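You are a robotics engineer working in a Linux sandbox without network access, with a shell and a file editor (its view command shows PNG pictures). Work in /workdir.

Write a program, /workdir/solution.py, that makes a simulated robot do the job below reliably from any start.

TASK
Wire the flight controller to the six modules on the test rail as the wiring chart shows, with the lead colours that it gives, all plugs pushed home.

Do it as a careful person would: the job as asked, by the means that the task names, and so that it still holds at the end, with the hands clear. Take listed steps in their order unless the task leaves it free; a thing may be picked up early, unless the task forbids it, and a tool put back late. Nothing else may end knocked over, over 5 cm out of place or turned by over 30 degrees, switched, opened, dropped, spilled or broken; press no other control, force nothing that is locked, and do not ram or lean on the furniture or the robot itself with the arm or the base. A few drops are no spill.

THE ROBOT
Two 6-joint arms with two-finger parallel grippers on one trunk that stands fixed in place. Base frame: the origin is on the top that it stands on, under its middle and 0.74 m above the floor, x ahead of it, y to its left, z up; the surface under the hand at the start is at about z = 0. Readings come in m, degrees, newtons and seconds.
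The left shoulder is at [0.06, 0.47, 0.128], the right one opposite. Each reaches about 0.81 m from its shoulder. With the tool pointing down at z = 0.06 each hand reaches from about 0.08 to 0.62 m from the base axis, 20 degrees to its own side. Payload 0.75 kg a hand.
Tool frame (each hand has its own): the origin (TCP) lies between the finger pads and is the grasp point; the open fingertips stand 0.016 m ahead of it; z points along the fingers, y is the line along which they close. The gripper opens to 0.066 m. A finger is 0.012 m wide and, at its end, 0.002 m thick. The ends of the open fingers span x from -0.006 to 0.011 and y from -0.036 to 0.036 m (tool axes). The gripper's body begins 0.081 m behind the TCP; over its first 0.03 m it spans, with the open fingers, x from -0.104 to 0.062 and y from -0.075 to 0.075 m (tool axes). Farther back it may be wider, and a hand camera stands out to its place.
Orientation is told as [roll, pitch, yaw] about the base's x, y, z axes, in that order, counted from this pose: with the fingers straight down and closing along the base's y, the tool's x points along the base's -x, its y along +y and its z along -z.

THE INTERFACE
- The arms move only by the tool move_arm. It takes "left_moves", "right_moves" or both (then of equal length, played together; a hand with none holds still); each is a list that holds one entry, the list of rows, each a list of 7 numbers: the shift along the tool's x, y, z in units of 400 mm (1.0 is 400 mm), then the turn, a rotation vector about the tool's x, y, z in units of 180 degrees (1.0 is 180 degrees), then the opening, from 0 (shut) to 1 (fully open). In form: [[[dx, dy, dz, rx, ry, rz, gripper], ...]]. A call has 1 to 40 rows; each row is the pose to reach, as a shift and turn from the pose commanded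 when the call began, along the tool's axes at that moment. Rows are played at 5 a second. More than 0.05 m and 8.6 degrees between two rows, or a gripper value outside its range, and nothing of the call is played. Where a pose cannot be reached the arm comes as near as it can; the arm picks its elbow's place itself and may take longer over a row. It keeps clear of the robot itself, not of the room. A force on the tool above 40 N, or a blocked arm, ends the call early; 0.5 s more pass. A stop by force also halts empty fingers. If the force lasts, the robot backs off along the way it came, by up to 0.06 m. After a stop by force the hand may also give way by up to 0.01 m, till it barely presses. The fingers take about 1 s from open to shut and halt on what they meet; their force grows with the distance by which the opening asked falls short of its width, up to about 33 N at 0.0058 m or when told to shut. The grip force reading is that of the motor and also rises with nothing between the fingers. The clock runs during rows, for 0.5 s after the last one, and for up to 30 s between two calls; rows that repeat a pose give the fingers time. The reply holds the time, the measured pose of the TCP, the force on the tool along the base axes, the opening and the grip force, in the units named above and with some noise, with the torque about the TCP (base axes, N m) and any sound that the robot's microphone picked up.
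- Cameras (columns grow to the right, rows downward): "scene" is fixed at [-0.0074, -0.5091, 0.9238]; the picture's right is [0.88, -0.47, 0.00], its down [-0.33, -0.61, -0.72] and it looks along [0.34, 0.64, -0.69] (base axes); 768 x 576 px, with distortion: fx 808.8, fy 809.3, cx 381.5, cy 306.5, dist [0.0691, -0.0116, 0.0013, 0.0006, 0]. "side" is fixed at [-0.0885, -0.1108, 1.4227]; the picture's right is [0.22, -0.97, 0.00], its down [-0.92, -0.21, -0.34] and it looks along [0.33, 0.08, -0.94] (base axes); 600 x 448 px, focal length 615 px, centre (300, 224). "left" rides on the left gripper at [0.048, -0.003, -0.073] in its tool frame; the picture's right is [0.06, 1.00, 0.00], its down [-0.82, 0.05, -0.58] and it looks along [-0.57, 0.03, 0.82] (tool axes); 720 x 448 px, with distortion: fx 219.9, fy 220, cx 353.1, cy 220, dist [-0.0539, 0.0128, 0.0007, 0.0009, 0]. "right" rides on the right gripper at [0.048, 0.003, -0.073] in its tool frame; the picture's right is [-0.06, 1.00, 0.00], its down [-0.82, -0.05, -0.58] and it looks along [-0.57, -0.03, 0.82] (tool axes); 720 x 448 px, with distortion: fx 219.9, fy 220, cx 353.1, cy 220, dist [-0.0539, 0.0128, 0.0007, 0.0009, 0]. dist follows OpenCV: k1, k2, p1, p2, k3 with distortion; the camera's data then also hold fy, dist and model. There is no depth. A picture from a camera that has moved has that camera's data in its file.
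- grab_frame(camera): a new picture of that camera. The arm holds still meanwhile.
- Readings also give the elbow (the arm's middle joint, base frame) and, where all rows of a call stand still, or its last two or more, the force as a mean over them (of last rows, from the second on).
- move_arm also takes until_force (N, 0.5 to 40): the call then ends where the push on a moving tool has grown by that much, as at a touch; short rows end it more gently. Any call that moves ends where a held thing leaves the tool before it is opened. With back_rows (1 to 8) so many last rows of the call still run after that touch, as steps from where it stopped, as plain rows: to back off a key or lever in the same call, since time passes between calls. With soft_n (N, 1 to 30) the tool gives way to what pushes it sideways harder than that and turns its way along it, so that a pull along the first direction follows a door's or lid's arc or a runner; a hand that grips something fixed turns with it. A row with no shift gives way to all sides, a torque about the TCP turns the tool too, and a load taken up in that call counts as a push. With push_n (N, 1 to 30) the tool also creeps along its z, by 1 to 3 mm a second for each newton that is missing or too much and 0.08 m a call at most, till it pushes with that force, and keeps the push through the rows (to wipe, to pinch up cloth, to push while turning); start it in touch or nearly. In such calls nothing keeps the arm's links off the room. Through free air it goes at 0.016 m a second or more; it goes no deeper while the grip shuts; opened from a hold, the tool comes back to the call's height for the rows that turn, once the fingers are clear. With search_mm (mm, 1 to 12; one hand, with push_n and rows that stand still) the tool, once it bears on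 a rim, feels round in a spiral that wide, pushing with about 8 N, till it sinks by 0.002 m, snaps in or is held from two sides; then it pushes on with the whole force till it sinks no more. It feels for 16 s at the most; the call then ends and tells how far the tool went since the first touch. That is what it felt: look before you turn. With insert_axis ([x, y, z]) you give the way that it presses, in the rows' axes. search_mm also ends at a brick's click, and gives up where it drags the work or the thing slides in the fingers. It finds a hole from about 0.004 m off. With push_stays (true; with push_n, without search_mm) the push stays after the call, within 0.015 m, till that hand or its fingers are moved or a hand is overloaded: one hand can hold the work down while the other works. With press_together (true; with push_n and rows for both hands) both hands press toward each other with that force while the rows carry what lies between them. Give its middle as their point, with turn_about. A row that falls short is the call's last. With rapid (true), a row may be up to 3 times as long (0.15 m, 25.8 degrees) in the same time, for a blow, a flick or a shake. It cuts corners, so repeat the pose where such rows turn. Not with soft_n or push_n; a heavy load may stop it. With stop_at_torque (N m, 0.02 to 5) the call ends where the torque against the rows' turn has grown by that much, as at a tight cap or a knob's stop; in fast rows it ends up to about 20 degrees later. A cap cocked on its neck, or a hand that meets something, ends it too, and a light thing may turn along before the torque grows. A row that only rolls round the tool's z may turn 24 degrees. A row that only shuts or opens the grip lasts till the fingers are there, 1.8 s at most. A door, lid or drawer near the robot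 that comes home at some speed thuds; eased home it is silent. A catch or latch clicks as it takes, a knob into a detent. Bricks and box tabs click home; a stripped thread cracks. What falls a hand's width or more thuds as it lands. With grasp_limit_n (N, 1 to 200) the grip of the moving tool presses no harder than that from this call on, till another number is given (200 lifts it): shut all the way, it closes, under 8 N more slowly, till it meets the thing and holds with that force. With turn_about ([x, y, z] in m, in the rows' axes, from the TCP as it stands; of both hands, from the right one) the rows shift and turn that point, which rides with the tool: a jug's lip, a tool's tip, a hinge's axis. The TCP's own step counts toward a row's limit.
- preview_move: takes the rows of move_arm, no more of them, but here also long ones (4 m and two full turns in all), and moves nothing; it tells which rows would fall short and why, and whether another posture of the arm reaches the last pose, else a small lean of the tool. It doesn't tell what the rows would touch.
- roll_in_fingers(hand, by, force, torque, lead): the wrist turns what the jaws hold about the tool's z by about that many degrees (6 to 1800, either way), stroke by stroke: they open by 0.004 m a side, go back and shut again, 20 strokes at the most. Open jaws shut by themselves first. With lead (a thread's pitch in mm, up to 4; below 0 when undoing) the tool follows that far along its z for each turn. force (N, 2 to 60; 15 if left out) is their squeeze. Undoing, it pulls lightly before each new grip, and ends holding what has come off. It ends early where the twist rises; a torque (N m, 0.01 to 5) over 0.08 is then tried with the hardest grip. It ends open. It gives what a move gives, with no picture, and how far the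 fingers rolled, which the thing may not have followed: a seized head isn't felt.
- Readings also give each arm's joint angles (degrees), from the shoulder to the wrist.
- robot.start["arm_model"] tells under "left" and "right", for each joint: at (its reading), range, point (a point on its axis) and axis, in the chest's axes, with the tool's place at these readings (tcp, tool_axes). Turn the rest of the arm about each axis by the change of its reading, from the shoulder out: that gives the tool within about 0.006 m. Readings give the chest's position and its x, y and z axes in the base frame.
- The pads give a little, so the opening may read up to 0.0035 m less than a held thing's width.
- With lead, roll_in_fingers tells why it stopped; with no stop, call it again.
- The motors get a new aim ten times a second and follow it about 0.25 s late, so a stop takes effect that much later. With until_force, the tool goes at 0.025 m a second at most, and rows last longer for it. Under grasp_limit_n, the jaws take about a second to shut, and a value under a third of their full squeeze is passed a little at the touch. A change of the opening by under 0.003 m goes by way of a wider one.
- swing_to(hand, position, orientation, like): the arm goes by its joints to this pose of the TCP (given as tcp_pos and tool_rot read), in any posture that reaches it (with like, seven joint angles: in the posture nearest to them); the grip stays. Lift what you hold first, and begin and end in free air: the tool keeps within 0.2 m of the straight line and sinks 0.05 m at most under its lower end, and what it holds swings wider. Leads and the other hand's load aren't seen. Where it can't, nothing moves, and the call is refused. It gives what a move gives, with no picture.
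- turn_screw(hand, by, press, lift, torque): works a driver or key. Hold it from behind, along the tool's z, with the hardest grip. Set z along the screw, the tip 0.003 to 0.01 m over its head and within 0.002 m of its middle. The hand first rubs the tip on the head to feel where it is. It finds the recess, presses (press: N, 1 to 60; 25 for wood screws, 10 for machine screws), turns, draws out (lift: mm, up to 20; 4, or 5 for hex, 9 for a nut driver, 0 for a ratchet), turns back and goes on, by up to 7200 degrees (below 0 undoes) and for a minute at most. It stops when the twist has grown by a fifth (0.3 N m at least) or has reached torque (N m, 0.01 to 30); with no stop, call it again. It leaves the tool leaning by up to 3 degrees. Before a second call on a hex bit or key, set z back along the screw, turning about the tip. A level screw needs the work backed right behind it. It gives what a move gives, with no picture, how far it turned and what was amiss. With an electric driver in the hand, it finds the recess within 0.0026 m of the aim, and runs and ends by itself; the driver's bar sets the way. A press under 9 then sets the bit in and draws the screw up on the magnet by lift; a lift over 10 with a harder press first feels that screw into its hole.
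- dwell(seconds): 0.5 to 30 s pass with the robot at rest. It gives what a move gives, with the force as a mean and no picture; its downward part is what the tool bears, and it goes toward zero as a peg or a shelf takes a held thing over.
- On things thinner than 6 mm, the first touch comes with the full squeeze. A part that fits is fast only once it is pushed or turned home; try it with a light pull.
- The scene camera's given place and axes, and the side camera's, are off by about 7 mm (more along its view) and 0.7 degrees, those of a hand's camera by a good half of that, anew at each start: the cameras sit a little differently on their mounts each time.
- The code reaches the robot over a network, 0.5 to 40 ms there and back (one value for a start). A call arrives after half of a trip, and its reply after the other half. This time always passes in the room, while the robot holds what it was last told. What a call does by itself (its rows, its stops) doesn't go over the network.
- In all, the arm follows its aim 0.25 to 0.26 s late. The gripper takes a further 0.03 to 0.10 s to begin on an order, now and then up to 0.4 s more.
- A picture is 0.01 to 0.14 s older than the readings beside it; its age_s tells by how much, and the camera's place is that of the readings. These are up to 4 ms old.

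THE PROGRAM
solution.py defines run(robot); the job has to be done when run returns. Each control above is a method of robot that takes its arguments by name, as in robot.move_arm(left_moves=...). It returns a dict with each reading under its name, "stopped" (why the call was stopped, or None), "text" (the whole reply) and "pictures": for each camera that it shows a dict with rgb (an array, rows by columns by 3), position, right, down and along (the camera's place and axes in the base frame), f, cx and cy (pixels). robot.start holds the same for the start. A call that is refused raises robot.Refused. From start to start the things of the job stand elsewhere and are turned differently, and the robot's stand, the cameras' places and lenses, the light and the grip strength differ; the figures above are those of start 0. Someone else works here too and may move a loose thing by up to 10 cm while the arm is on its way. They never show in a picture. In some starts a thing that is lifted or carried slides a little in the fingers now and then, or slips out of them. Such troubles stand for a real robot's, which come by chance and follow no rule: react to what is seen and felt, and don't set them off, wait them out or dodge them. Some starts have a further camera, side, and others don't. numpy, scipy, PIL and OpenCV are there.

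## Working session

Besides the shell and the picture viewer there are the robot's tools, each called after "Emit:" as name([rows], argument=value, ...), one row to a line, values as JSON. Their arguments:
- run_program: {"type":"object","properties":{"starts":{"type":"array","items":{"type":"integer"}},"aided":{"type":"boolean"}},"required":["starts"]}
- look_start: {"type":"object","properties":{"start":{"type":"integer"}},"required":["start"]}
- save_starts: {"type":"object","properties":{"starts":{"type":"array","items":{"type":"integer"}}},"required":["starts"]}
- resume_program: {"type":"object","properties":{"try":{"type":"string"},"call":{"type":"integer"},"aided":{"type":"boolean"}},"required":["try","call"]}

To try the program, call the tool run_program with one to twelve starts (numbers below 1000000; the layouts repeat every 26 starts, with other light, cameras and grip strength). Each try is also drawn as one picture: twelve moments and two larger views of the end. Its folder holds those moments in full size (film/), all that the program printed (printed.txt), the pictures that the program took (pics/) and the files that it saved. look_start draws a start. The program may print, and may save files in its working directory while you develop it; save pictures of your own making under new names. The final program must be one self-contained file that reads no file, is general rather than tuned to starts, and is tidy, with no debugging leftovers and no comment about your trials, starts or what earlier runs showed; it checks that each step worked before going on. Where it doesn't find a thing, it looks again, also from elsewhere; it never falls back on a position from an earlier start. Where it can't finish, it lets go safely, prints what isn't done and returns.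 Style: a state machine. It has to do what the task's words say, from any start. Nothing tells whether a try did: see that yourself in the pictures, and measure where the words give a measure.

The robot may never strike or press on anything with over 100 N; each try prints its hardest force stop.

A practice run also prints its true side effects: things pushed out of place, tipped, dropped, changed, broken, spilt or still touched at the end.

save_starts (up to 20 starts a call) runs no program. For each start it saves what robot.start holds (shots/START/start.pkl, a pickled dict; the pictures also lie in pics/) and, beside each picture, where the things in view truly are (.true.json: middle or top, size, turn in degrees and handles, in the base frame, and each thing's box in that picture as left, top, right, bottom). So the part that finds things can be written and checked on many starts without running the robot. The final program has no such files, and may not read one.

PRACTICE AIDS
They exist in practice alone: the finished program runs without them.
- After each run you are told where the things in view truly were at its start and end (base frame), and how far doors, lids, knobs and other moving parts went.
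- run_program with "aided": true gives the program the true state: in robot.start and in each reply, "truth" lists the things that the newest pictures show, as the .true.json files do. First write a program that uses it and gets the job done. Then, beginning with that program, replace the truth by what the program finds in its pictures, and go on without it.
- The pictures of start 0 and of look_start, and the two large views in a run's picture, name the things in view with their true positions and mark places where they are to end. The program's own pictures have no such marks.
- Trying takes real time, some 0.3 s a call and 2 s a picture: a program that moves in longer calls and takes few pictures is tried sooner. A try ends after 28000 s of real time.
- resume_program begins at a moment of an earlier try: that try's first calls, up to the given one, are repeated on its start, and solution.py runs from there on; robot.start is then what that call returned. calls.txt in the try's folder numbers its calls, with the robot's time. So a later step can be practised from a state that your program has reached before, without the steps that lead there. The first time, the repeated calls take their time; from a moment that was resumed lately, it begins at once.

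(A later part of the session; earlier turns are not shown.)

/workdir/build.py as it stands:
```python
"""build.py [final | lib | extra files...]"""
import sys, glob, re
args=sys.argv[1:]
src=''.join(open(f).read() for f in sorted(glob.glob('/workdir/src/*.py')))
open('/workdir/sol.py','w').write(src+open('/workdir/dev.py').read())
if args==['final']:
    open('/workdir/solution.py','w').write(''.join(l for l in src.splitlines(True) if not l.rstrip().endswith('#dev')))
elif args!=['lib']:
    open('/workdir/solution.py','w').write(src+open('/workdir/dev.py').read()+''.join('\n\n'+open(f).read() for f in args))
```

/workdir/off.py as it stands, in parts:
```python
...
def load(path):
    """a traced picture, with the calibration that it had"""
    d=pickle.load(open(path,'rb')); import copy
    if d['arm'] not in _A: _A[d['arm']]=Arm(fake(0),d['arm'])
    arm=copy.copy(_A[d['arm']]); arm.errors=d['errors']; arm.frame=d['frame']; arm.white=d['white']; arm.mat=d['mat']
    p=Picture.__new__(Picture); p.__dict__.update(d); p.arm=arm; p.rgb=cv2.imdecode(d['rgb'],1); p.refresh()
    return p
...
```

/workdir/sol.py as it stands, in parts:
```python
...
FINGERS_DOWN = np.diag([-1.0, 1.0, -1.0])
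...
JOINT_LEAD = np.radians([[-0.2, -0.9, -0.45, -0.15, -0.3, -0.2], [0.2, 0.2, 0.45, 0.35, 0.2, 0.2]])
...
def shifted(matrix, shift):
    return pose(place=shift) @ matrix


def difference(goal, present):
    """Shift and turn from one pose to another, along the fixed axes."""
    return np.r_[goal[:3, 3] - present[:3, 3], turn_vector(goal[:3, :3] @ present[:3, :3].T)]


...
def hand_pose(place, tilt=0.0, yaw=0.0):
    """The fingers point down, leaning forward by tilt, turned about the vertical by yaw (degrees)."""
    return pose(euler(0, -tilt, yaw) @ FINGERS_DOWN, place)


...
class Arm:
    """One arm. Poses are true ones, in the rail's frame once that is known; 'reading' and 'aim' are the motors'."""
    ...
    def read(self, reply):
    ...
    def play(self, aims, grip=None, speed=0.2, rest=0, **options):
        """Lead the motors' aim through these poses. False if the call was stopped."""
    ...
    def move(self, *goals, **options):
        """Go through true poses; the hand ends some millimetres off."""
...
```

Emit:
run_program(starts=[11])

```text
start 11: the program ran to its end; ended at 35 s after 18 calls; force stops 2, the hardest at 42 N; side effects: winch cover is still touched; picture: runs/018_start11/film.png
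truly, at the start (base frame, m): blue signal lead middle [0.335, 0.292, 0.002]; blue signal plug middle [0.435, 0.264, 0.005], turned -118.0 degrees; blue signal plug middle [0.414, 0.226, 0.005], turned -118.0 degrees; yellow signal lead middle [0.206, 0.011, 0.003]; yellow signal plug middle [0.309, 0.006, 0.005], turned -105.0 degrees; yellow signal plug middle [0.298, -0.037, 0.005], turned -105.0 degrees; green signal lead middle [0.254, 0.447, 0.002]; green signal plug middle [0.357, 0.436, 0.005], turned -108.0 degrees; green signal plug middle [0.343, 0.395, 0.005], turned -108.0 degrees; white signal lead middle [0.248, 0.046, 0.003]; white signal plug middle [0.342, 0.09, 0.005], turned -77.0 degrees; white signal plug middle [0.352, 0.047, 0.005], turned -78.0 degrees; orange signal lead middle [0.336, 0.359, 0.003]; orange signal plug middle [0.439, 0.383, 0.005], turned -94.0 degrees; orange signal plug middle [0.436, 0.339, 0.005], turned -94.0 degrees; red signal lead middle [0.255, 0.221, 0.002]
truly, at the end (base frame, m): blue signal lead middle [0.335, 0.292, 0.002]; blue signal plug middle [0.435, 0.264, 0.005], turned -118.0 degrees; blue signal plug middle [0.414, 0.226, 0.005], turned -118.0 degrees; yellow signal lead middle [0.206, 0.011, 0.003]; yellow signal plug middle [0.309, 0.006, 0.005], turned -105.0 degrees; yellow signal plug middle [0.298, -0.037, 0.005], turned -105.0 degrees; green signal lead middle [0.254, 0.447, 0.002]; green signal plug middle [0.357, 0.436, 0.005], turned -108.0 degrees; green signal plug middle [0.343, 0.395, 0.005], turned -108.0 degrees; white signal lead middle [0.248, 0.046, 0.003]; white signal plug middle [0.342, 0.09, 0.005], turned -77.0 degrees; white signal plug middle [0.352, 0.047, 0.005],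 turned -78.0 degrees; orange signal lead middle [0.336, 0.359, 0.003]; orange signal plug middle [0.439, 0.383, 0.005], turned -94.0 degrees; orange signal plug middle [0.436, 0.339, 0.005], turned -94.0 degrees; red signal lead middle [0.255, 0.221, 0.002]
each': '', 'pictures': {}}
near [ 378.2 -441.    44.8] e [-20.1   2.1 -21.7  -4.4  80.6  -3.3] [ 7.7 -0.9 32.1] stops so far: 1, the hardest at 42 N
pushed [ 377.5 -439.2   20.8] e [0. 0. 0. 0. 0. 0.] [ 2.3 -0.3  6.4] the right tool went since the first touch: [-0.001, 0.001, -0.0246] | stops so far: 1, the hardest at 42 N | stopped in row 2 (right hand): it sank and bears again, or is held from two sides; the commanded pose is now the measured one
PREVIEW every row is in reach
above [ 368.3 -442.6   75.8] e [-15.2   2.4   0.1  -2.1  40.2  -7.9] [24.8  0.1 -8.5] stops so far: 1, the hardest at 42 N
swung [ 365.4 -442.7   88.1] e [-5.4  2.7 11.9  5.2 -5.2 -1.8] [ 22.2   0.6 -18. ] stops so far: 1, the hardest at 42 N
above [ 365.7 -442.7   86.9] e [-6.7  4.  -5.3  6.  21.3  0.1] [ 8.4 -2.2 12.9] stops so far: 1, the hardest at 42 N
near [ 378.5 -441.2   45.8] e [0. 0. 0. 0. 0. 0.] [2.4 1.4 4.3] stops so far: 2, the hardest at 42 N | stopped in row 6 (right hand): the force on the tool passed its limit at 42 N (the readings are from after the stop); the commanded pose is now the measured one
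pushed [ 382.6 -442.9   20.6] e [0. 0. 0. 0. 0. 0.] [-0.1  0.1  6.4] the right tool went since the first touch: [0.0001, -0.0026, -0.022] | stops so far: 2, the hardest at 42 N | stopped in row 2 (right hand): it sank and bears again, or is held from two sides; the commanded pose is now the measured one
PREVIEW every row is in reach
sync [ 382.6 -442.8   20.7] e [0. 0. 0. 0. 0. 0.] [1.  1.1 3.9] stops so far: 2, the hardest at 42 N | stopped in row 2 (right hand): the force on the tool changed by as much as was asked; the commanded pose now lies on the row's line, as far along as the tool got
above [ 367.7 -443.3   77.5] e [-12.4   3.4   3.4  -3.6  31.4  -9.8] [ 28.9  -0.3 -18.3] stops so far: 2, the hardest at 42 N
near [ 377.8 -441.7   45.4] e [-23.2   2.3 -22.7  -5.1  92.1 -10.2] [14.7 -2.9 33.8] stops so far: 2, the hardest at 42 N
pushed [ 377.6 -441.7   45.7] e [-23.    2.3 -23.   -5.   92.1  -8.4] [22.4  0.1 18.9] stops so far: 2, the hardest at 42 N
PREVIEW every row is in reach
sync [ 378.2 -441.5   46.2] e [0. 0. 0. 0. 0. 0.] [1.2 0.6 0.3] stops so far: 2, the hardest at 42 N | stopped in row 2 (right hand): the force on the tool changed by as much as was asked; the commanded pose now lies on the row's line, as far along as the tool got
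above [ 367.8 -442.2   77. ] e [-11.1   3.2   3.3   1.4  35.5 -13.6] [ 24.9  -0.1 -18.1] stops so far: 2, the hardest at 42 N
```

```bash
cd /workdir && ls shots/11/pics; python3 - <<'EOF'
import json,glob
seen={}
for f in glob.glob('/workdir/shots/11/pics/*.true.json'):
    d=json.load(open(f))
    for t in (d if isinstance(d,list) else d.get('things',d)):
        if isinstance(t,dict) and 'signal' not in t.get('name',''): seen[t['name']]=(t.get('middle') or t.get('top'),t.get('size'))
for k,v in seen.items(): print(k,v)
EOF
```

```text
000_left.json
000_left.png
000_left.true.json
000_right.json
000_right.png
000_right.true.json
000_scene.json
000_scene.png
000_scene.true.json
000_side.json
000_side.png
000_side.true.json
```

View /workdir/shots/11/pics/000_scene.png

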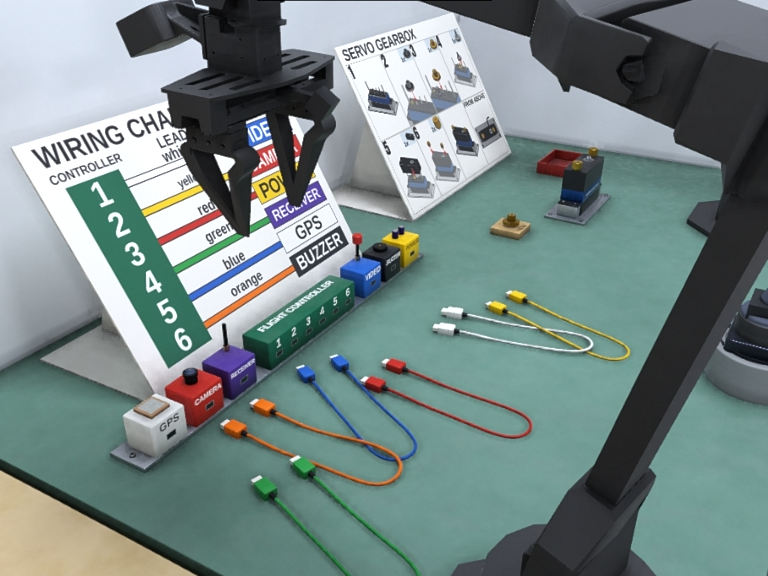

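```bash
cd /workdir && cat > tmp/x_sync.py <<'EOF'
def run(robot):
    arm = Arm(robot, "left")
    def say(tag):
        extra = ' | '.join(l for l in arm.text.split('\n') if not l.startswith(('left', 'right', 'chest')))
        print(tag, (arm.reading[:3,3]*1000).round(1), 'e', (difference(arm.aim, arm.reading)*1000).round(1), arm.force, extra[:150])
    P = hand_pose((0.36, 0.62, 0.08))
    arm.move(shifted(P,(0,0,0.1)), P, grip=0.0); say('above')
    for trial in range(2):
        arm.move(shifted(P, (0,0,-0.055)), speed=0.05)
        arm.play([arm.aim], rest=10, push_n=15, insert_axis=[0,0,1]); say('pushed')
        arm.aim = arm.reading
        arm.play([shifted(arm.aim,(0,0,0.04))], speed=0.05); say('up')
        target = shifted(arm.reading, (0,0,0.0 if trial else 0.02))
        arm.read(robot.swing_to(hand='left', position=target[:3,3].tolist(), orientation=Rotation.from_matrix(target[:3,:3]@FINGERS_DOWN).as_euler('xyz',degrees=True).tolist())); arm.aim = target; say('swung')
        arm.lead = JOINT_LEAD.copy(); arm.move(shifted(P,(0,0,0.1)), P); say('above')
EOF
python3 build.py tmp/x_sync.py
```

```text
(no output)
```

Emit:
run_program(starts=[11], aided=true)

```text
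start 11: the program ran to its end; ended at 19 s after 11 calls; force stops 0; side effects: none; picture: runs/019_start11/film.png
truly, at the start (base frame, m): blue signal lead middle [0.335, 0.292, 0.002]; blue signal plug middle [0.435, 0.264, 0.005], turned -118.0 degrees; blue signal plug middle [0.414, 0.226, 0.005], turned -118.0 degrees; yellow signal lead middle [0.206, 0.011, 0.003]; yellow signal plug middle [0.309, 0.006, 0.005], turned -105.0 degrees; yellow signal plug middle [0.298, -0.037, 0.005], turned -105.0 degrees; green signal lead middle [0.254, 0.447, 0.002]; green signal plug middle [0.357, 0.436, 0.005], turned -108.0 degrees; green signal plug middle [0.343, 0.395, 0.005], turned -108.0 degrees; white signal lead middle [0.248, 0.046, 0.003]; white signal plug middle [0.342, 0.09, 0.005], turned -77.0 degrees; white signal plug middle [0.352, 0.047, 0.005], turned -78.0 degrees; orange signal lead middle [0.336, 0.359, 0.003]; orange signal plug middle [0.439, 0.383, 0.005], turned -94.0 degrees; orange signal plug middle [0.436, 0.339, 0.005], turned -94.0 degrees; red signal lead middle [0.255, 0.221, 0.002]
truly, at the end (base frame, m): blue signal lead middle [0.335, 0.292, 0.002]; blue signal plug middle [0.435, 0.264, 0.005], turned -118.0 degrees; blue signal plug middle [0.414, 0.226, 0.005], turned -118.0 degrees; yellow signal lead middle [0.206, 0.011, 0.003]; yellow signal plug middle [0.309, 0.006, 0.005], turned -105.0 degrees; yellow signal plug middle [0.298, -0.037, 0.005], turned -105.0 degrees; green signal lead middle [0.254, 0.447, 0.002]; green signal plug middle [0.357, 0.436, 0.005], turned -108.0 degrees; green signal plug middle [0.343, 0.395, 0.005], turned -108.0 degrees; white signal lead middle [0.248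, 0.046, 0.003]; white signal plug middle [0.342, 0.09, 0.005], turned -77.0 degrees; white signal plug middle [0.352, 0.047, 0.005], turned -78.0 degrees; orange signal lead middle [0.336, 0.359, 0.003]; orange signal plug middle [0.439, 0.383, 0.005], turned -94.0 degrees; orange signal plug middle [0.436, 0.339, 0.005], turned -94.0 degrees; red signal lead middle [0.255, 0.221, 0.002]
above [359.3 619.3  81.1] e [-0.4 -0.2 -3.3  2.3  5.9 -2.6] [ 0.6 -0.1  2.4] time_s: 2.4
pushed [361.3 619.2  16. ] e [-2.   0.3  6.9  3.2 11.1 -4.2] [-5.2 -2.6 19.6] time_s: 6.9
up [357.2 616.8  40.1] e [  4.1   2.4  15.9  14.  -26.1   1.7] [-0.2  0.8 -3.9] time_s: 8.2
swung [352.4 614.5  49.7] e [  4.8   2.3  10.4  14.  -27.9  -0.4] [ 0.2  0.4 -3.1] time_s: 9.0
above [357.5 618.4  77.6] e [ 1.4  0.7  0.2  4.1 -6.3  0.9] [ 0.3 -0.2  3.5] time_s: 10.9
pushed [359.4 619.4  16. ] e [1.5 0.9 9.2 0.3 0.1 0.9] [-6.6 -2.5 21.9] time_s: 15.4
up [355.1 617.1  40.1] e [  4.3   2.3  15.9  14.  -27.9  -0.1] [-0.3 -0.1 -3.9] time_s: 16.7
swung [354.4 616.8  39.4] e [ 0.7  0.3  0.7  3.5 -5.2 -0.1] [0. 0. 2.] time_s: 17.4
above [358.1 618.7  78.1] e [ 0.8  0.4 -0.3  2.3 -4.5 -0.9] [-0.2  0.1  0.9] time_s: 19.4
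```

```bash
cd /workdir && for s in 26 31 33; do echo "--- $s"; python3 tl.py 17 $s | cut -c1-230; done
```

```text
--- 26
85/422s red: lift white l yaw -49 to 0 @-218,8 -417,38 -225,38 red: lift white l yaw -46 to 0 @-217,8 -417,38 -225,38 a0.0,0.98 op1.5
116/527s red: lift red l yaw -23 to 0 @-218,11 -292,-175 -62,-175 red: lift red l yaw -23 to 0 @-218,11 -292,-175 -62,-175 a0.001,0.91 op1.9
146/614s red: lift blue l yaw -85 to 45 @-273,-59 -298,102 -162,238 red: lift blue l yaw -85 to 45 @-273,-59 -336,89 -200,225 a-0.0005,0.98 op1.5
176/696s red: take red 11 r 20  @-66,-223 -10,-245 red: take red 11 r 20  @-65,-224 -10,-245 op13.0 t miss[ 2.5 2. -3.1] h0.83 t t t FORCE !!plug didn't go in lay_down
249/838s red: take red 11 r 10  @-56,-247 -10,-245 red: take red 11 r 30  @-56,-247 -10,-245 op12.8 t IN
295/923s red: take red 2 l 20  @-198,-111 -10,14 red: take red 2 l 20  @-198,-111 -10,14 op13.0 t miss[ 2.5 -1.6 -2.4] t t t t t t !!plug didn't go in lay_down
385/1088s red: take red 2 l 10  @-35,-14 -10,14 red: take red 2 l 10  @-35,-14 -10,14 op13.1 lay_down
421/1156s red: take red 2 l 10  @-53,-16 -10,14 red: take red 2 l 10  @-53,-16 -10,14 op8.7 !!bad plug squarely
454/1216s red: lift red l yaw 30 to 0 @-96,-35 -101,-25 -37,-25 red: lift red l yaw 30 to 0 @-96,-35 -101,-25 -37,-25 a0.0005,0.95 op1.6
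484/1290s red: take red 2 l 10  @-51,-20 -10,14 red: take red 2 l 10  @-51,-20 -10,14 op12.8 lay_down
520/1353s red: take red 2 l 10  @-48,-20 -10,14 red: take red 2 l 10  @-48,-20 -10,14 op0.4 !!bad plug squarely
553/1409s red: take red 2 l 10  @-49,-20 -10,14 red: take red 2 l 10  @-49,-20 -10,14 op0.0 !!bad plug squarely
586/1465s red: take red 2 l 10  @-49,-19 -10,14 red: take red 2 l 10  @-49,-19 -10,14 op8.9 !!bad plug squarely
619/1526s red: lift red l yaw 28 to 0 @-92,-37 -101,-25 -37,-25 red: lift red l yaw 29 to 0 @-99,-41 -101,-25 -37,-25 a0.0005,0.95 op1.1
649/1592s red: take red 2 l 10  @-43,-12 -10,14 red: take red 2 l 10  @-43,-12 -10,14 op9.0 !!bad plug squarely
682/1652s red: take red 2 l 10  @-45,-10 -10,14 red: take red 2 l 10  @-45,-10 -10,14 op8.8 !!bad plug squarely
715/1715s red: take red 2 l 10  @-46,-8 -10,14 red: take red 2 l 10  @-46,-8 -10,14 op0.0 !!bad plug squarely
748/1775s red: lift red l yaw 32 to 0 @-87,-32 -101,-25 -37,-25 red: lift red l yaw 30 to 0 @-93,-36 -101,-25 -37,-25 a0.0005,0.93 op1.6
778/1848s red: take red 2 l 10  @-46,-11 -10,14 red: take red 2 l 10  @-46,-11 -10,14 op8.8 !!bad plug squarely
811/1908s white: lift orange l yaw -106 to 45 @-209,96 -330,-305 -187,-162 white: lift orange l yaw -98 to 45 @-209,95 -330,-318 -187,-175 a-0.001,0.9 op0.0 !!bad cable alone
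838/1967s white: lift orange l yaw -14 to 45 @-189,72 -341,-316 -187,-162 white: lift orange l yaw -14 to 45 @-189,72 -341,-328 -187,-175 a-0.0015,1.0 op0.0 !!bad cable alone
865/2039s white: lift orange l yaw 42 to -45 @-201,113 -319,-93 -162,-250 white: lift orange l yaw 50 to -45 @-203,110 -316,-97 -162,-250 a0.0015,0.98 op1.7
895/2162s white: take white 0 l 20  @-224,67 -10,73 white: take white 0 l 20  @-224,67 -10,73 op12.6 h0.59 lay_down
931/2248s white: take white 0 l 20  @-57,84 -10,73 white: take white 0 l 20  @-57,84 -10,73 op0.0 !!bad plug squarely
964/2315s white: take white 0 l 20  @-58,86 -10,73 white: take white 0 l 20  @-58,86 -10,73 op0.0 !!bad plug squarely
997/2396s white: take white 0 l 20  @-57,88 -10,73 white: take white 0 l 20  @-57,88 -10,73 op0.2 !!bad plug squarely
1030/2479s white: lift white l yaw -11 to 0 @-208,148 -304,50 -87,50 white: lift white l yaw -19 to 0 @-204,148 -304,50 -87,50 a-0.0005,0.98 op0.0 !!bad cable alone
1057/2728s white: lift white l yaw -76 to 0 @-239,112 -314,50 -87,50 white: lift white l yaw -79 to 0 @-239,115 -314,50 -87,50 a-0.001,1.0 op0.0 !!bad cable alone
1084/2789s white: lift white l yaw -37 to 0 @-192,136 -317,50 -87,50 white: lift white l yaw -37 to 0 @-192,136 -317,50 -87,50 a0.0,0.99 op0.0 !!bad cable alone
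1111/2852s white: lift white l yaw -73 to 0 @-244,101 -317,50 -87,50 white: lift white l yaw -68 to 0 @-243,99 -317,50 -87,50 a-0.0005,1.0 op0.0 !!bad cable alone
1138/2909s white: lift white l yaw -30 to 0 @-179,123 -317,50 -87,50 white: lift white l yaw -69 to 0 @-239,81 -317,50 -87,50 a-0.001,1.0 op0.0 !!bad cable alone
1165/2973s white: lift white l yaw -33 to 0 @-179,123 -317,50 -87,50 white: lift white l yaw -32 to 0 @-179,123 -317,50 -87,50 a0.0005,1.0 op0.0 !!bad cable alone
1192/3031s white: lift white l yaw -66 to 0 @-235,66 -317,50 -87,50 white: lift white l yaw -70 to 0 @-235,65 -317,50 -87,50 a0.0,1.0 op0.0 !!bad cable alone
1219/3085s orange: take orange 5 l 20  @-164,-150 -10,-73 orange: take orange 5 l 20  @-164,-150 -10,-73 beside 6 op0.0 !!bad plug squarely
1252/3154s orange: lift orange l yaw -73 to -30 @-310,-127 -379,-29 -212,-125 orange: lift orange l yaw -73 to -30 @-310,-128 -379,-29 -212,-125 a-0.0015,0.99 op0.2 !!bad cable alone
1279/3210s orange: lift orange l yaw -120 to -30 @-309,-110 -392,-34 -212,-137 orange: lift orange l yaw -117 to -30 @-309,-110 -392,-21 -212,-125 a-0.008,0.0 !!cable isn't where it was
1300/3261s orange: lift orange l yaw -38 to -30 @-301,-142 -396,-19 -212,-125 orange: lift orange l yaw -31 to -30 @-299,-144 -396,-19 -212,-125 a-0.0005,1.0 op0.1 !!bad cable alone
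1327/3325s orange: lift orange l yaw -140 to -30 @-298,-99 -405,-26 -212,-137 orange: lift orange l yaw -14 to -30 @-285,-150 -409,-11 -212,-125 a0.0,0.99 op0.0 !!bad cable alone
1354/3389s orange: lift orange l yaw -141 to -30 @-298,-99 -409,-24 -212,-137 orange: lift orange l yaw -144 to -30 @-297,-99 -409,-11 -212,-125 a-0.0005,0.98
1384/3480s orange: lift white l yaw -24 to 0 @-161,114 -317,50 -87,50 orange: lift white l yaw -26 to 0 @-164,114 -317,50 -87,50 a0.0005,1.0 op0.0 !!bad cable alone
1411/3549s orange: lift white l yaw -73 to 0 @-229,51 -317,50 -87,50 orange: lift white l yaw -24 to 0 @-147,110 -317,50 -87,50 a-0.0005,1.0 op0.0 !!bad cable alone
1438/3612s orange: lift white l yaw -74 to 0 @-229,51 -317,50 -87,50 orange: lift white l yaw -76 to 0 @-228,48 -317,50 -87,50 a0.0,0.98 op0.1 !!bad cable alone
1465/3670s orange: lift white l yaw -72 to 0 @-224,29 -317,50 -87,50 orange: lift white l yaw -74 to 0 @-224,29 -317,50 -87,50 a0.0005,0.99 op0.1 !!bad cable alone
1492/3729s orange: lift white l yaw -17 to 0 @-131,107 -330,50 -100,50 orange: lift white l yaw -17 to 0 @-131,107 -317,50 -87,50 a0.0,1.0 op0.0 !!bad cable alone
1519/3786s orange: lift white l yaw -16 to 0 @-114,106 -317,50 -87,50 orange: lift white l yaw -16 to 0 @-114,107 -317,50 -87,50 a0.0,1.0 op0.1 !!bad cable alone
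1546/3849s orange: lift white l yaw -75 to 0 @-218,14 -317,50 -87,50 orange: lift white l yaw -76 to 0 @-217,10 -317,50 -87,50 a0.001,0.99 op0.0 !!bad cable alone
1573/3906s orange: lift white l yaw -14 to 0 @-97,102 -317,50 -87,50 orange: lift white l yaw -15 to 0 @-97,102 -317,50 -87,50 a-0.0005,0.99 op0.1 !!bad cable alone
1600/3967s orange: lift white l yaw 2 to 0 @-219,151 -294,50 -87,50 orange: lift white l yaw -0 to 0 @-219,151 -294,50 -87,50 a0.0005,0.99 op1.6
1630/4041s orange: take orange 10 l 30  @-228,-119 -10,-190 orange: take orange 10 l 30  @-228,-119 -10,-190 op0.0 !!bad plug squarely
1663/4092s orange: take orange 10 l 30  @-234,-123 -10,-190 orange: take orange 10 l 30  @-234,-123 -10,-190 op0.1 !!bad plug squarely
1696/4140s orange: lift orange l yaw -96 to -15 @-404,-42 -383,-35 -187,-87 orange: lift orange l yaw -96 to -15 @-404,-42 -383,-35 -187,-87 a-0.0005,0.59 op0.0 !!bad cable alone
1723/4187s green: lift white l yaw -68 to 15 @-271,30 -335,-287 -150,-237 green: lift white l yaw -62 to 15 @-270,27 -335,-287 -150,-237 a-0.0005,1.0 op0.0 !!bad cable alone
1750/4236s green: lift white l yaw -104 to 60 @-276,42 -366,-329 -262,-150 green: lift white l yaw -104 to 60 @-276,42 -366,-329 -262,-150 a-0.0005,0.35 op0.1 !!bad cable alone
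1777/4288s green: lift green l yaw 57 to -60 @-191,329 -158,304 -62,138 green: lift green l yaw 54 to -60 @-191,331 -158,304 -62,138 a0.001,0.99 op1.7
1807/4351s green: lift white l yaw -10 to 45 @-260,13 -378,-328 -225,-175 green: lift white l yaw -10 to 45 @-260,13 -378,-328 -225,-175 a0.0005,0.98 op1.6
1837/4411s green: lift green l yaw 55 to 0 @-155,299 -229,75 -37,75 green: lift green l yaw 61 to 0 @-158,299 -229,75 -37,75 a-0.0005,0.99 op1.9
1867/4476s green: take green 8 l 20  @-44,116 -10,135 green: take green 8 l 20  @-44,116 -10,135 op0.0 !!bad plug squarely
1900/4524s green: take green 8 l 20  @-44,117 -10,135 green: take green 8 l 20  @-44,117 -10,135 op0.0 !!bad plug squarely
1933/4571s green: take green 8 l 20  @-44,117 -10,135 green: take green 8 l 20  @-44,117 -10,135 op0.0 !!bad plug squarely
1966/4615s green: lift green l yaw -70 to 0 @-209,76 -234,75 -37,75 green: lift green l yaw -77 to 0 @-210,79 -229,75 -37,75 a-0.001,0.99 op0.0 !!bad cable alone
1993/4652s green: lift green l yaw -33 to 0 @-206,63 -249,75 -37,75 green: lift green l yaw -33 to 0 @-206,63 -249,75 -37,75 a-0.0015,0.99 op0.0 !!bad cable alone
2020/4737s green: lift green l yaw 17 to 0 @-200,107 -267,75 -37,75 green: lift green l yaw 17 to 0 @-200,107 -267,75 -37,75 a0.0005,0.99 op2.0
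2050/4787s
--- 31
60/305s orange: lift white l yaw -106 to 0 @-255,-117 -417,-25 -225,-25 a-0.0005,1.0 op1.5
82/372s orange: lift orange l yaw -95 to 0 @-202,208 -234,-125 -37,-125 a0.0,1.0 op1.1
104/436s orange: take orange 10 l 30  @-66,-175 -10,-190 op12.7 t t IN
147/534s orange: take orange 5 l 20  @-54,-119 -10,-73 op12.6 t IN
182/601s yellow: lift yellow l yaw -115 to 0 @-269,-184 -229,150 -37,150 a0.0005,0.99 op1.5
204/661s yellow: lift blue l yaw -106 to 15 @-254,80 -323,-287 -137,-237 a0.0005,0.99 op1.6
226/725s yellow: take yellow 7 l 20  @-64,185 -10,190 op12.7 t t IN
269/791s yellow: take yellow 1 l 20  @-56,120 -10,44 op12.7 t IN
305/848s red: take red 2 l 30  @-25,16 -10,14 op12.9 t t IN
347/917s red: take red 11 l 20 relay @-31,-29 -10,-245 op12.7 lay_down
374/958s red: take red 11 r 10  @-99,-217 -10,-245 op12.9 t IN
411/1023s white: take white 0 l 20  @-251,12 -10,73 op12.8 h0.64 lay_down
439/1066s white: lift white l yaw 21 to 0 @-235,119 -317,-12 -125,-12 a-0.0035,1.0 op0.0 !!bad cable alone
458/1095s white: lift white l yaw -131 to 0 @-250,108 -332,-12 -125,-12 a0.0025,1.0 op0.5
480/1147s white: take white 0 l 20  @-159,17 -10,73 op12.4 h0.62 lay_down
506/1194s white: take white 0 l 20  @-57,87 -10,73 op12.5 h0.65 lay_down
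533/1240s white: take white 0 l 20  @-55,87 -10,73 op12.9 h0.62 lay_down
561/1289s white: take white 0 l 20  @-53,86 -10,73 op12.8 h0.66 t IN
598/1352s white: take white 9 l 20  @-175,-65 -10,-135 op12.8 t miss[ 0.9 -2.8 -3.2] t t t FORCE !!plug didn't go in lay_down
664/1499s white: take white 9 l 10  @-53,-137 -10,-135 op12.9 h0.75 t t IN
707/1591s green: lift green l yaw 4 to 0 @-216,225 -417,25 -187,25 a0.001,1.0 op1.6
729/1640s green: take green 3 l 20  @-291,-25 -10,-14 op12.8 t t t miss[ 1.5 -3.1 0.3] t t t t t t !!plug didn't go in lay_down
822/1833s green: lift green l yaw 12 to 0 @-117,-53 -379,25 -187,25 a0.0,0.98 op1.1
844/1888s green: take green 3 l 10  @-204,-4 -10,-14 op13.0 h0.73 lay_down
872/1935s green: take green 8 l 20  @-160,79 -10,135 beside 47 op12.5 lay_down
899/1978s green: take green 8 l 20  @-82,142 -10,135 op13.0 t IN
936/2041s green: take green 3 l 10  @-61,97 -10,-14 op12.9 t IN
972/2120s blue: lift blue l yaw -71 to 0 @-322,-322 -392,50 -200,50 a-0.008,0.0 !!cable isn't where it was
985/2150s blue: lift blue l yaw -90 to 0 @-325,-300 -392,50 -200,50 a0.007,0.98 op0.0 !!bad cable alone
1004/2194s blue: lift blue l yaw -89 to 0 @-334,-312 -407,50 -200,50 a0.007,0.57 op1.1
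1026/2263s blue: take blue 4 l 20  @-240,38 -10,-44 op12.8 t IN
1063/2332s blue: take blue 6 l 20  @-214,86 -10,245 op12.8 t IN
1100/2410s check finish
--- 33
62/296s blue: lift green l yaw -67 to 0 @-231,211 -434,-12 -237,-12 a-0.001,0.97 op1.4
84/363s blue: lift red l yaw -87 to 60 @-213,-75 -321,-266 -225,-100 a-0.0005,0.93 op1.3
106/428s blue: lift orange l yaw -22 to 30 @-274,143 -437,48 -237,163 a0.0005,0.99 op1.0
128/498s blue: take blue 4 l 20  @-58,31 -10,-44 op12.9 t t IN
170/571s blue: take blue 6 l 20  @-52,75 -10,245 op12.6 t t t IN
219/647s white: lift white l yaw -143 to -15 @-187,-207 -269,-54 -50,-112 a-0.0015,1.0 op0.9
241/714s white: lift white l yaw -7 to -60 @-240,-104 -231,134 -125,-50 a0.0,1.0 op1.2
263/765s white: lift yellow r yaw 26 to 0 @-135,-93 -242,-288 -50,-288 a-0.0005,0.99 op1.2
286/819s white: take white 0 l 20  @-111,29 -10,73 white: take white 0 l 20  @-111,29 -10,73 op12.6 h0.73 t IN
332/934s white: take white 9 l 20  @-138,-30 -10,-135 white: take white 9 l 20  @-138,-30 -10,-135 op12.7 h0.72 t IN
376/1052s red: take red 11 r 20  @-218,-138 -10,-245 red: take red 11 r 20  @-218,-138 -10,-245 over 0.4 !!plug lies on side or under a cable
400/1119s red: lift red l yaw -21 to 0 @-313,-288 -267,-200 -75,-200 red: lift red l yaw -21 to 0 @-314,-283 -267,-200 -75,-200 a0.007,0.94 op0.3 !!bad cable alone
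428/1207s red: lift red l yaw 22 to 0 @-297,-285 -297,-200 -75,-200 red: lift red l yaw -47 to 0 @-328,-275 -272,-200 -75,-200 a0.0055,0.97 op0.7
458/1325s red: take red 11 r 20  @-99,-234 -10,-245 red: take red 11 r 20  @-99,-234 -10,-245 op13.3 t IN
504/1457s red: take red 2 l 20  @-96,-161 -10,14 red: take red 2 l 20  @-96,-161 -10,14 op12.8 t IN
549/1586s green: lift orange l yaw -87 to 30 @-445,81 -317,-291 -137,-187 green: lift orange l yaw -94 to 30 @-446,83 -317,-291 -137,-187 a-0.0025,0.99 op1.6
579/1695s green: take green 8 l 20  @-256,14 -10,135 green: take green 8 l 20  @-256,14 -10,135 op12.9 t IN
624/1822s green: take green 3 l 20  @-250,-50 -10,-14 green: take green 3 l 20  @-250,-50 -10,-14 op12.6 t IN
669/1955s orange: take orange 5 l 20  @-150,-205 -10,-73 orange: take orange 5 l 20  @-150,-206 -10,-73 op12.9 t t IN
720/2095s orange: take orange 10 l 30  @-138,-242 -10,-190 orange: take orange 10 l 30  @-139,-242 -10,-190 op12.7 t t t t FORCE miss[ 0.1 -8.9 -6.6] t miss[ 0.7 -4. -0.1] !!plug didn't go in lay_down
800/2368s orange: take orange 10 r 30  @-69,-168 -10,-190 orange: take orange 10 r 30  @-70,-168 -10,-190 op12.9 t FORCE miss[ 2.1 2.3 -5.7] t t IN
862/2816s none [] yellow: lift yellow r yaw 46 to 0 @55,-298 -314,-262 -112,-262 a-0.008,0.0 !!cable isn't where it was
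885/2886s none [] yellow: lift yellow r yaw 46 to 0 @54,-297 -309,-262 -112,-262 a-0.008,0.0 !!cable isn't where it was
908/2968s none [] yellow: lift yellow r yaw 10 to 0 @37,-303 -312,-275 -100,-275 a-0.008,0.0 !!cable isn't where it was
931/3059s none [] none []
951/3115s none [] yellow: lift yellow l yaw 0 to 0 @-10,345 -409,75 -212,75 a0.001,0.18 !!cable isn't where it was
971/3202s none [] yellow: lift yellow r yaw 59 to 0 @55,-295 -309,-262 -112,-262 a-0.007,0.8 op2.0
1002/3325s none [] yellow: lift yellow r yaw 49 to 0 @54,-298 -309,-262 -112,-262 a-0.008,0.0 !!cable isn't where it was
1025/3407s none [] yellow: lift yellow r yaw 66 to 0 @57,-294 -304,-262 -112,-262 a-0.008,0.0 !!cable isn't where it was
1048/3492s none [] yellow: lift yellow r yaw 14 to 0 @38,-304 -314,-262 -112,-262 a0.003,1.0 op1.7
1080/3610s none [] yellow: lift yellow r yaw 14 to 0 @38,-303 -319,-262 -112,-262 a0.007,0.95 op1.3
1112/3724s none [] yellow: lift yellow r yaw 64 to 0 @57,-295 -309,-262 -112,-262 a-0.0045,1.0 op1.9
1144/3835s none [] yellow: lift yellow r yaw 42 to 0 @52,-298 -314,-262 -112,-262 a0.0035,0.99 op2.0
1176/3945s none [] yellow: lift yellow r yaw 57 to 0 @54,-296 -309,-262 -112,-262 a-0.008,0.0 !!cable isn't where it was
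1199/4013s none [] yellow: lift yellow r yaw 37 to 0 @50,-301 -304,-262 -112,-262 a0.007,0.64 op1.5
1231/4110s none [] yellow: lift yellow r yaw 35 to 0 @51,-298 -314,-262 -112,-262 a-0.008,0.0 !!cable isn't where it was
1254/4163s none [] yellow: lift yellow r yaw 58 to 0 @55,-296 -309,-262 -112,-262 a0.007,0.21 !!cable isn't where it was
1277/4217s none [] yellow: lift yellow r yaw 34 to 0 @53,-298 -314,-262 -112,-262 a0.0065,1.0 op1.8
1309/4306s none [] yellow: lift yellow r yaw 54 to 0 @55,-297 -309,-262 -112,-262 a0.0,1.0 op1.4
1341/4391s none [] yellow: lift yellow r yaw 53 to 0 @56,-296 -309,-262 -112,-262 a-0.008,0.0 !!cable isn't where it was
1364/4449s none [] none []
1384/4498s none [] none []
1402/4546s none [] none []
1420/4593s none [] none []
1438/4637s none [] none []
1456/4677s check finish
```

```bash
cd /workdir && python3 tl.py 17 29 | cut -c1-230
```

```text
129/696s white: lift blue l yaw -93 to 0 @-201,60 -404,75 -212,75 a-0.0005,1.0 op1.2
150/768s white: lift red l yaw -100 to -60 @-277,-12 -333,-96 -237,-262 a0.0,0.94 op1.0
172/820s white: take white 9 l 20  @-81,-153 -10,-135 op12.7 t miss[-1.1 -4.3 -3.6] t t IN
226/928s white: take white 0 l 20  @-61,-111 -10,73 op12.6 t IN
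261/982s red: lift yellow l yaw -102 to 30 @-216,-170 -316,-8 -150,88 a0.0,0.99 op1.5
283/1033s red: take red 11 r 20  @-271,-265 -10,-245 op12.9 t IN
321/1092s red: take red 2 l 20  @-101,-179 -10,14 op12.9 t t IN
365/1165s orange: lift orange l yaw 67 to -15 @-192,196 -360,-75 -175,-125 a0.001,0.99 op1.1
387/1221s orange: take orange 5 l 20  @-182,-81 -10,-73 op12.7 t miss[-0.1 -3.3 -4.5] t t t t t t !!plug didn't go in lay_down
468/1396s orange: lift yellow l yaw -66 to 15 @-319,-3 -223,100 -37,150 a0.0005,0.99 op0.0 !!bad cable alone
487/1426s orange: lift yellow l yaw -28 to 15 @-307,-18 -237,96 -37,150 a-0.001,0.98 op0.0 !!bad cable alone
506/1458s orange: lift yellow l yaw -2 to 15 @-291,-21 -252,93 -37,150 a-0.001,0.99 op1.4
528/1512s orange: take orange 5 l 10  @-40,-61 -10,-73 op0.1 !!bad plug squarely
553/1555s orange: take orange 5 l 10  @-38,-61 -10,-73 op0.0 !!bad plug squarely
578/1594s orange: lift orange l yaw 22 to -15 @-199,12 -360,-75 -175,-125 a-0.001,1.0 op1.9
600/1645s orange: take orange 5 l 10  @-176,-100 -10,-73 op0.2 !!bad plug squarely
625/1685s orange: take orange 5 l 10  @-174,-94 -10,-73 op0.1 !!bad plug squarely
650/1726s orange: take orange 5 l 10  @-172,-92 -10,-73 op0.1 !!bad plug squarely
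675/1763s orange: lift orange l yaw -108 to -15 @-346,-85 -360,-75 -175,-125 a0.007,0.63 op0.9
697/1815s orange: take orange 5 l 10  @-179,-92 -10,-73 op0.2 !!bad plug squarely
722/1855s orange: take orange 5 l 10  @-177,-88 -10,-73 op0.0 !!bad plug squarely
747/1893s orange: take orange 5 l 10  @-175,-88 -10,-73 op0.2 !!bad plug squarely
772/1931s orange: lift orange l yaw -115 to -15 @-347,-75 -360,-75 -175,-125 a0.006,0.99 op1.2
794/1982s orange: take orange 5 l 10  @-187,-65 -10,-73 op0.1 !!bad plug squarely
819/2021s yellow: lift green l yaw -22 to 30 @-219,306 -337,-315 -137,-200 a0.001,0.99 op1.1
841/2092s yellow: take yellow 7 l 20  @-59,165 -10,190 op0.0 !!bad plug squarely
866/2144s yellow: lift yellow l yaw -125 to 0 @-242,142 -229,150 -37,150 a0.001,0.96 FORCE !!bad cable alone
885/2190s yellow: lift yellow l yaw 31 to 0 @-236,157 -244,150 -37,150 a-0.0035,0.97 op0.3 FORCE !!bad cable alone
904/2235s yellow: lift yellow l yaw 7 to 0 @-222,165 -259,150 -37,150 a-0.0015,0.98 op1.1
926/2285s yellow: lift blue l yaw -80 to 0 @-432,73 -427,13 -225,13 a-0.008,0.0 !!cable isn't where it was
939/2312s yellow: lift blue l yaw -58 to 0 @-425,59 -442,13 -225,13 a-0.008,0.0 !!cable isn't where it was
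952/2337s yellow: lift blue l yaw -40 to 0 @-413,46 -442,13 -225,13 a-0.008,0.0 !!cable isn't where it was
965/2366s yellow: lift blue l yaw -26 to 0 @-401,36 -455,13 -225,13 a0.0045,0.8 FORCE !!bad cable alone
984/2409s yellow: lift blue l yaw -13 to 0 @-385,33 -455,13 -225,13 a-0.001,0.98 op1.5
1006/2466s yellow: take yellow 7 l 20  @-122,199 -10,190 op12.9 t IN
1043/2693s yellow: take yellow 1 l 20  @-76,126 -10,44 op12.9 t IN
1079/2801s blue: lift blue l yaw -13 to -15 @-417,75 -383,77 -187,25 a-0.0025,0.89 FORCE !!bad cable alone
1098/2836s blue: lift blue l yaw -19 to 15 @-403,70 -392,-5 -187,50 a0.0,0.97 FORCE !!bad cable alone
1117/2865s blue: lift blue l yaw -21 to 15 @-389,63 -407,-9 -187,50 a0.0015,0.98 FORCE !!bad cable alone
1136/2894s blue: lift blue l yaw 4 to -15 @-447,78 -397,69 -187,13 a-0.008,0.0 !!cable isn't where it was
1149/2924s blue: lift blue l yaw -15 to -15 @-371,57 -410,72 -187,13 a0.0,0.99 op1.6
1171/3004s blue: lift blue l yaw -43 to 0 @-401,-13 -379,25 -187,25 a0.0055,0.99 op0.1 !!bad cable alone
1190/3037s blue: lift blue l yaw -30 to 0 @-388,-23 -394,25 -187,25 a0.0045,0.97 op0.6
1212/3089s blue: take blue 4 l 20  @-241,-6 -10,-44 op12.7 t t IN
1254/3166s blue: take blue 6 l 20  @-216,68 -10,245 op12.9 t t t t t IN
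1316/3287s green: lift green l yaw -115 to 0 @-323,-257 -379,25 -187,25 a0.0,1.0 op1.4
1338/3342s green: take green 3 l 20  @-216,5 -10,-14 op13.0 h0.82 t t IN
1381/3438s green: take green 8 l 20  @-191,87 -10,135 op12.9 h0.75 t IN
1418/3510s none [] none []
1437/3547s none [] none []
1455/3585s none [] none []
1473/3624s none [] none []
1491/3664s check finish
```

```bash
cd /workdir && python3 sv.py 17 33 219,241,263,286,376,458,504,549,579,669,720,800,862,1002,1112,1456 && sed -n '/^== pinch call 108[0-9]/,/^== scan/p' runs/017_start29/log.txt | cut -c1-220
```

```text
(no output)
```

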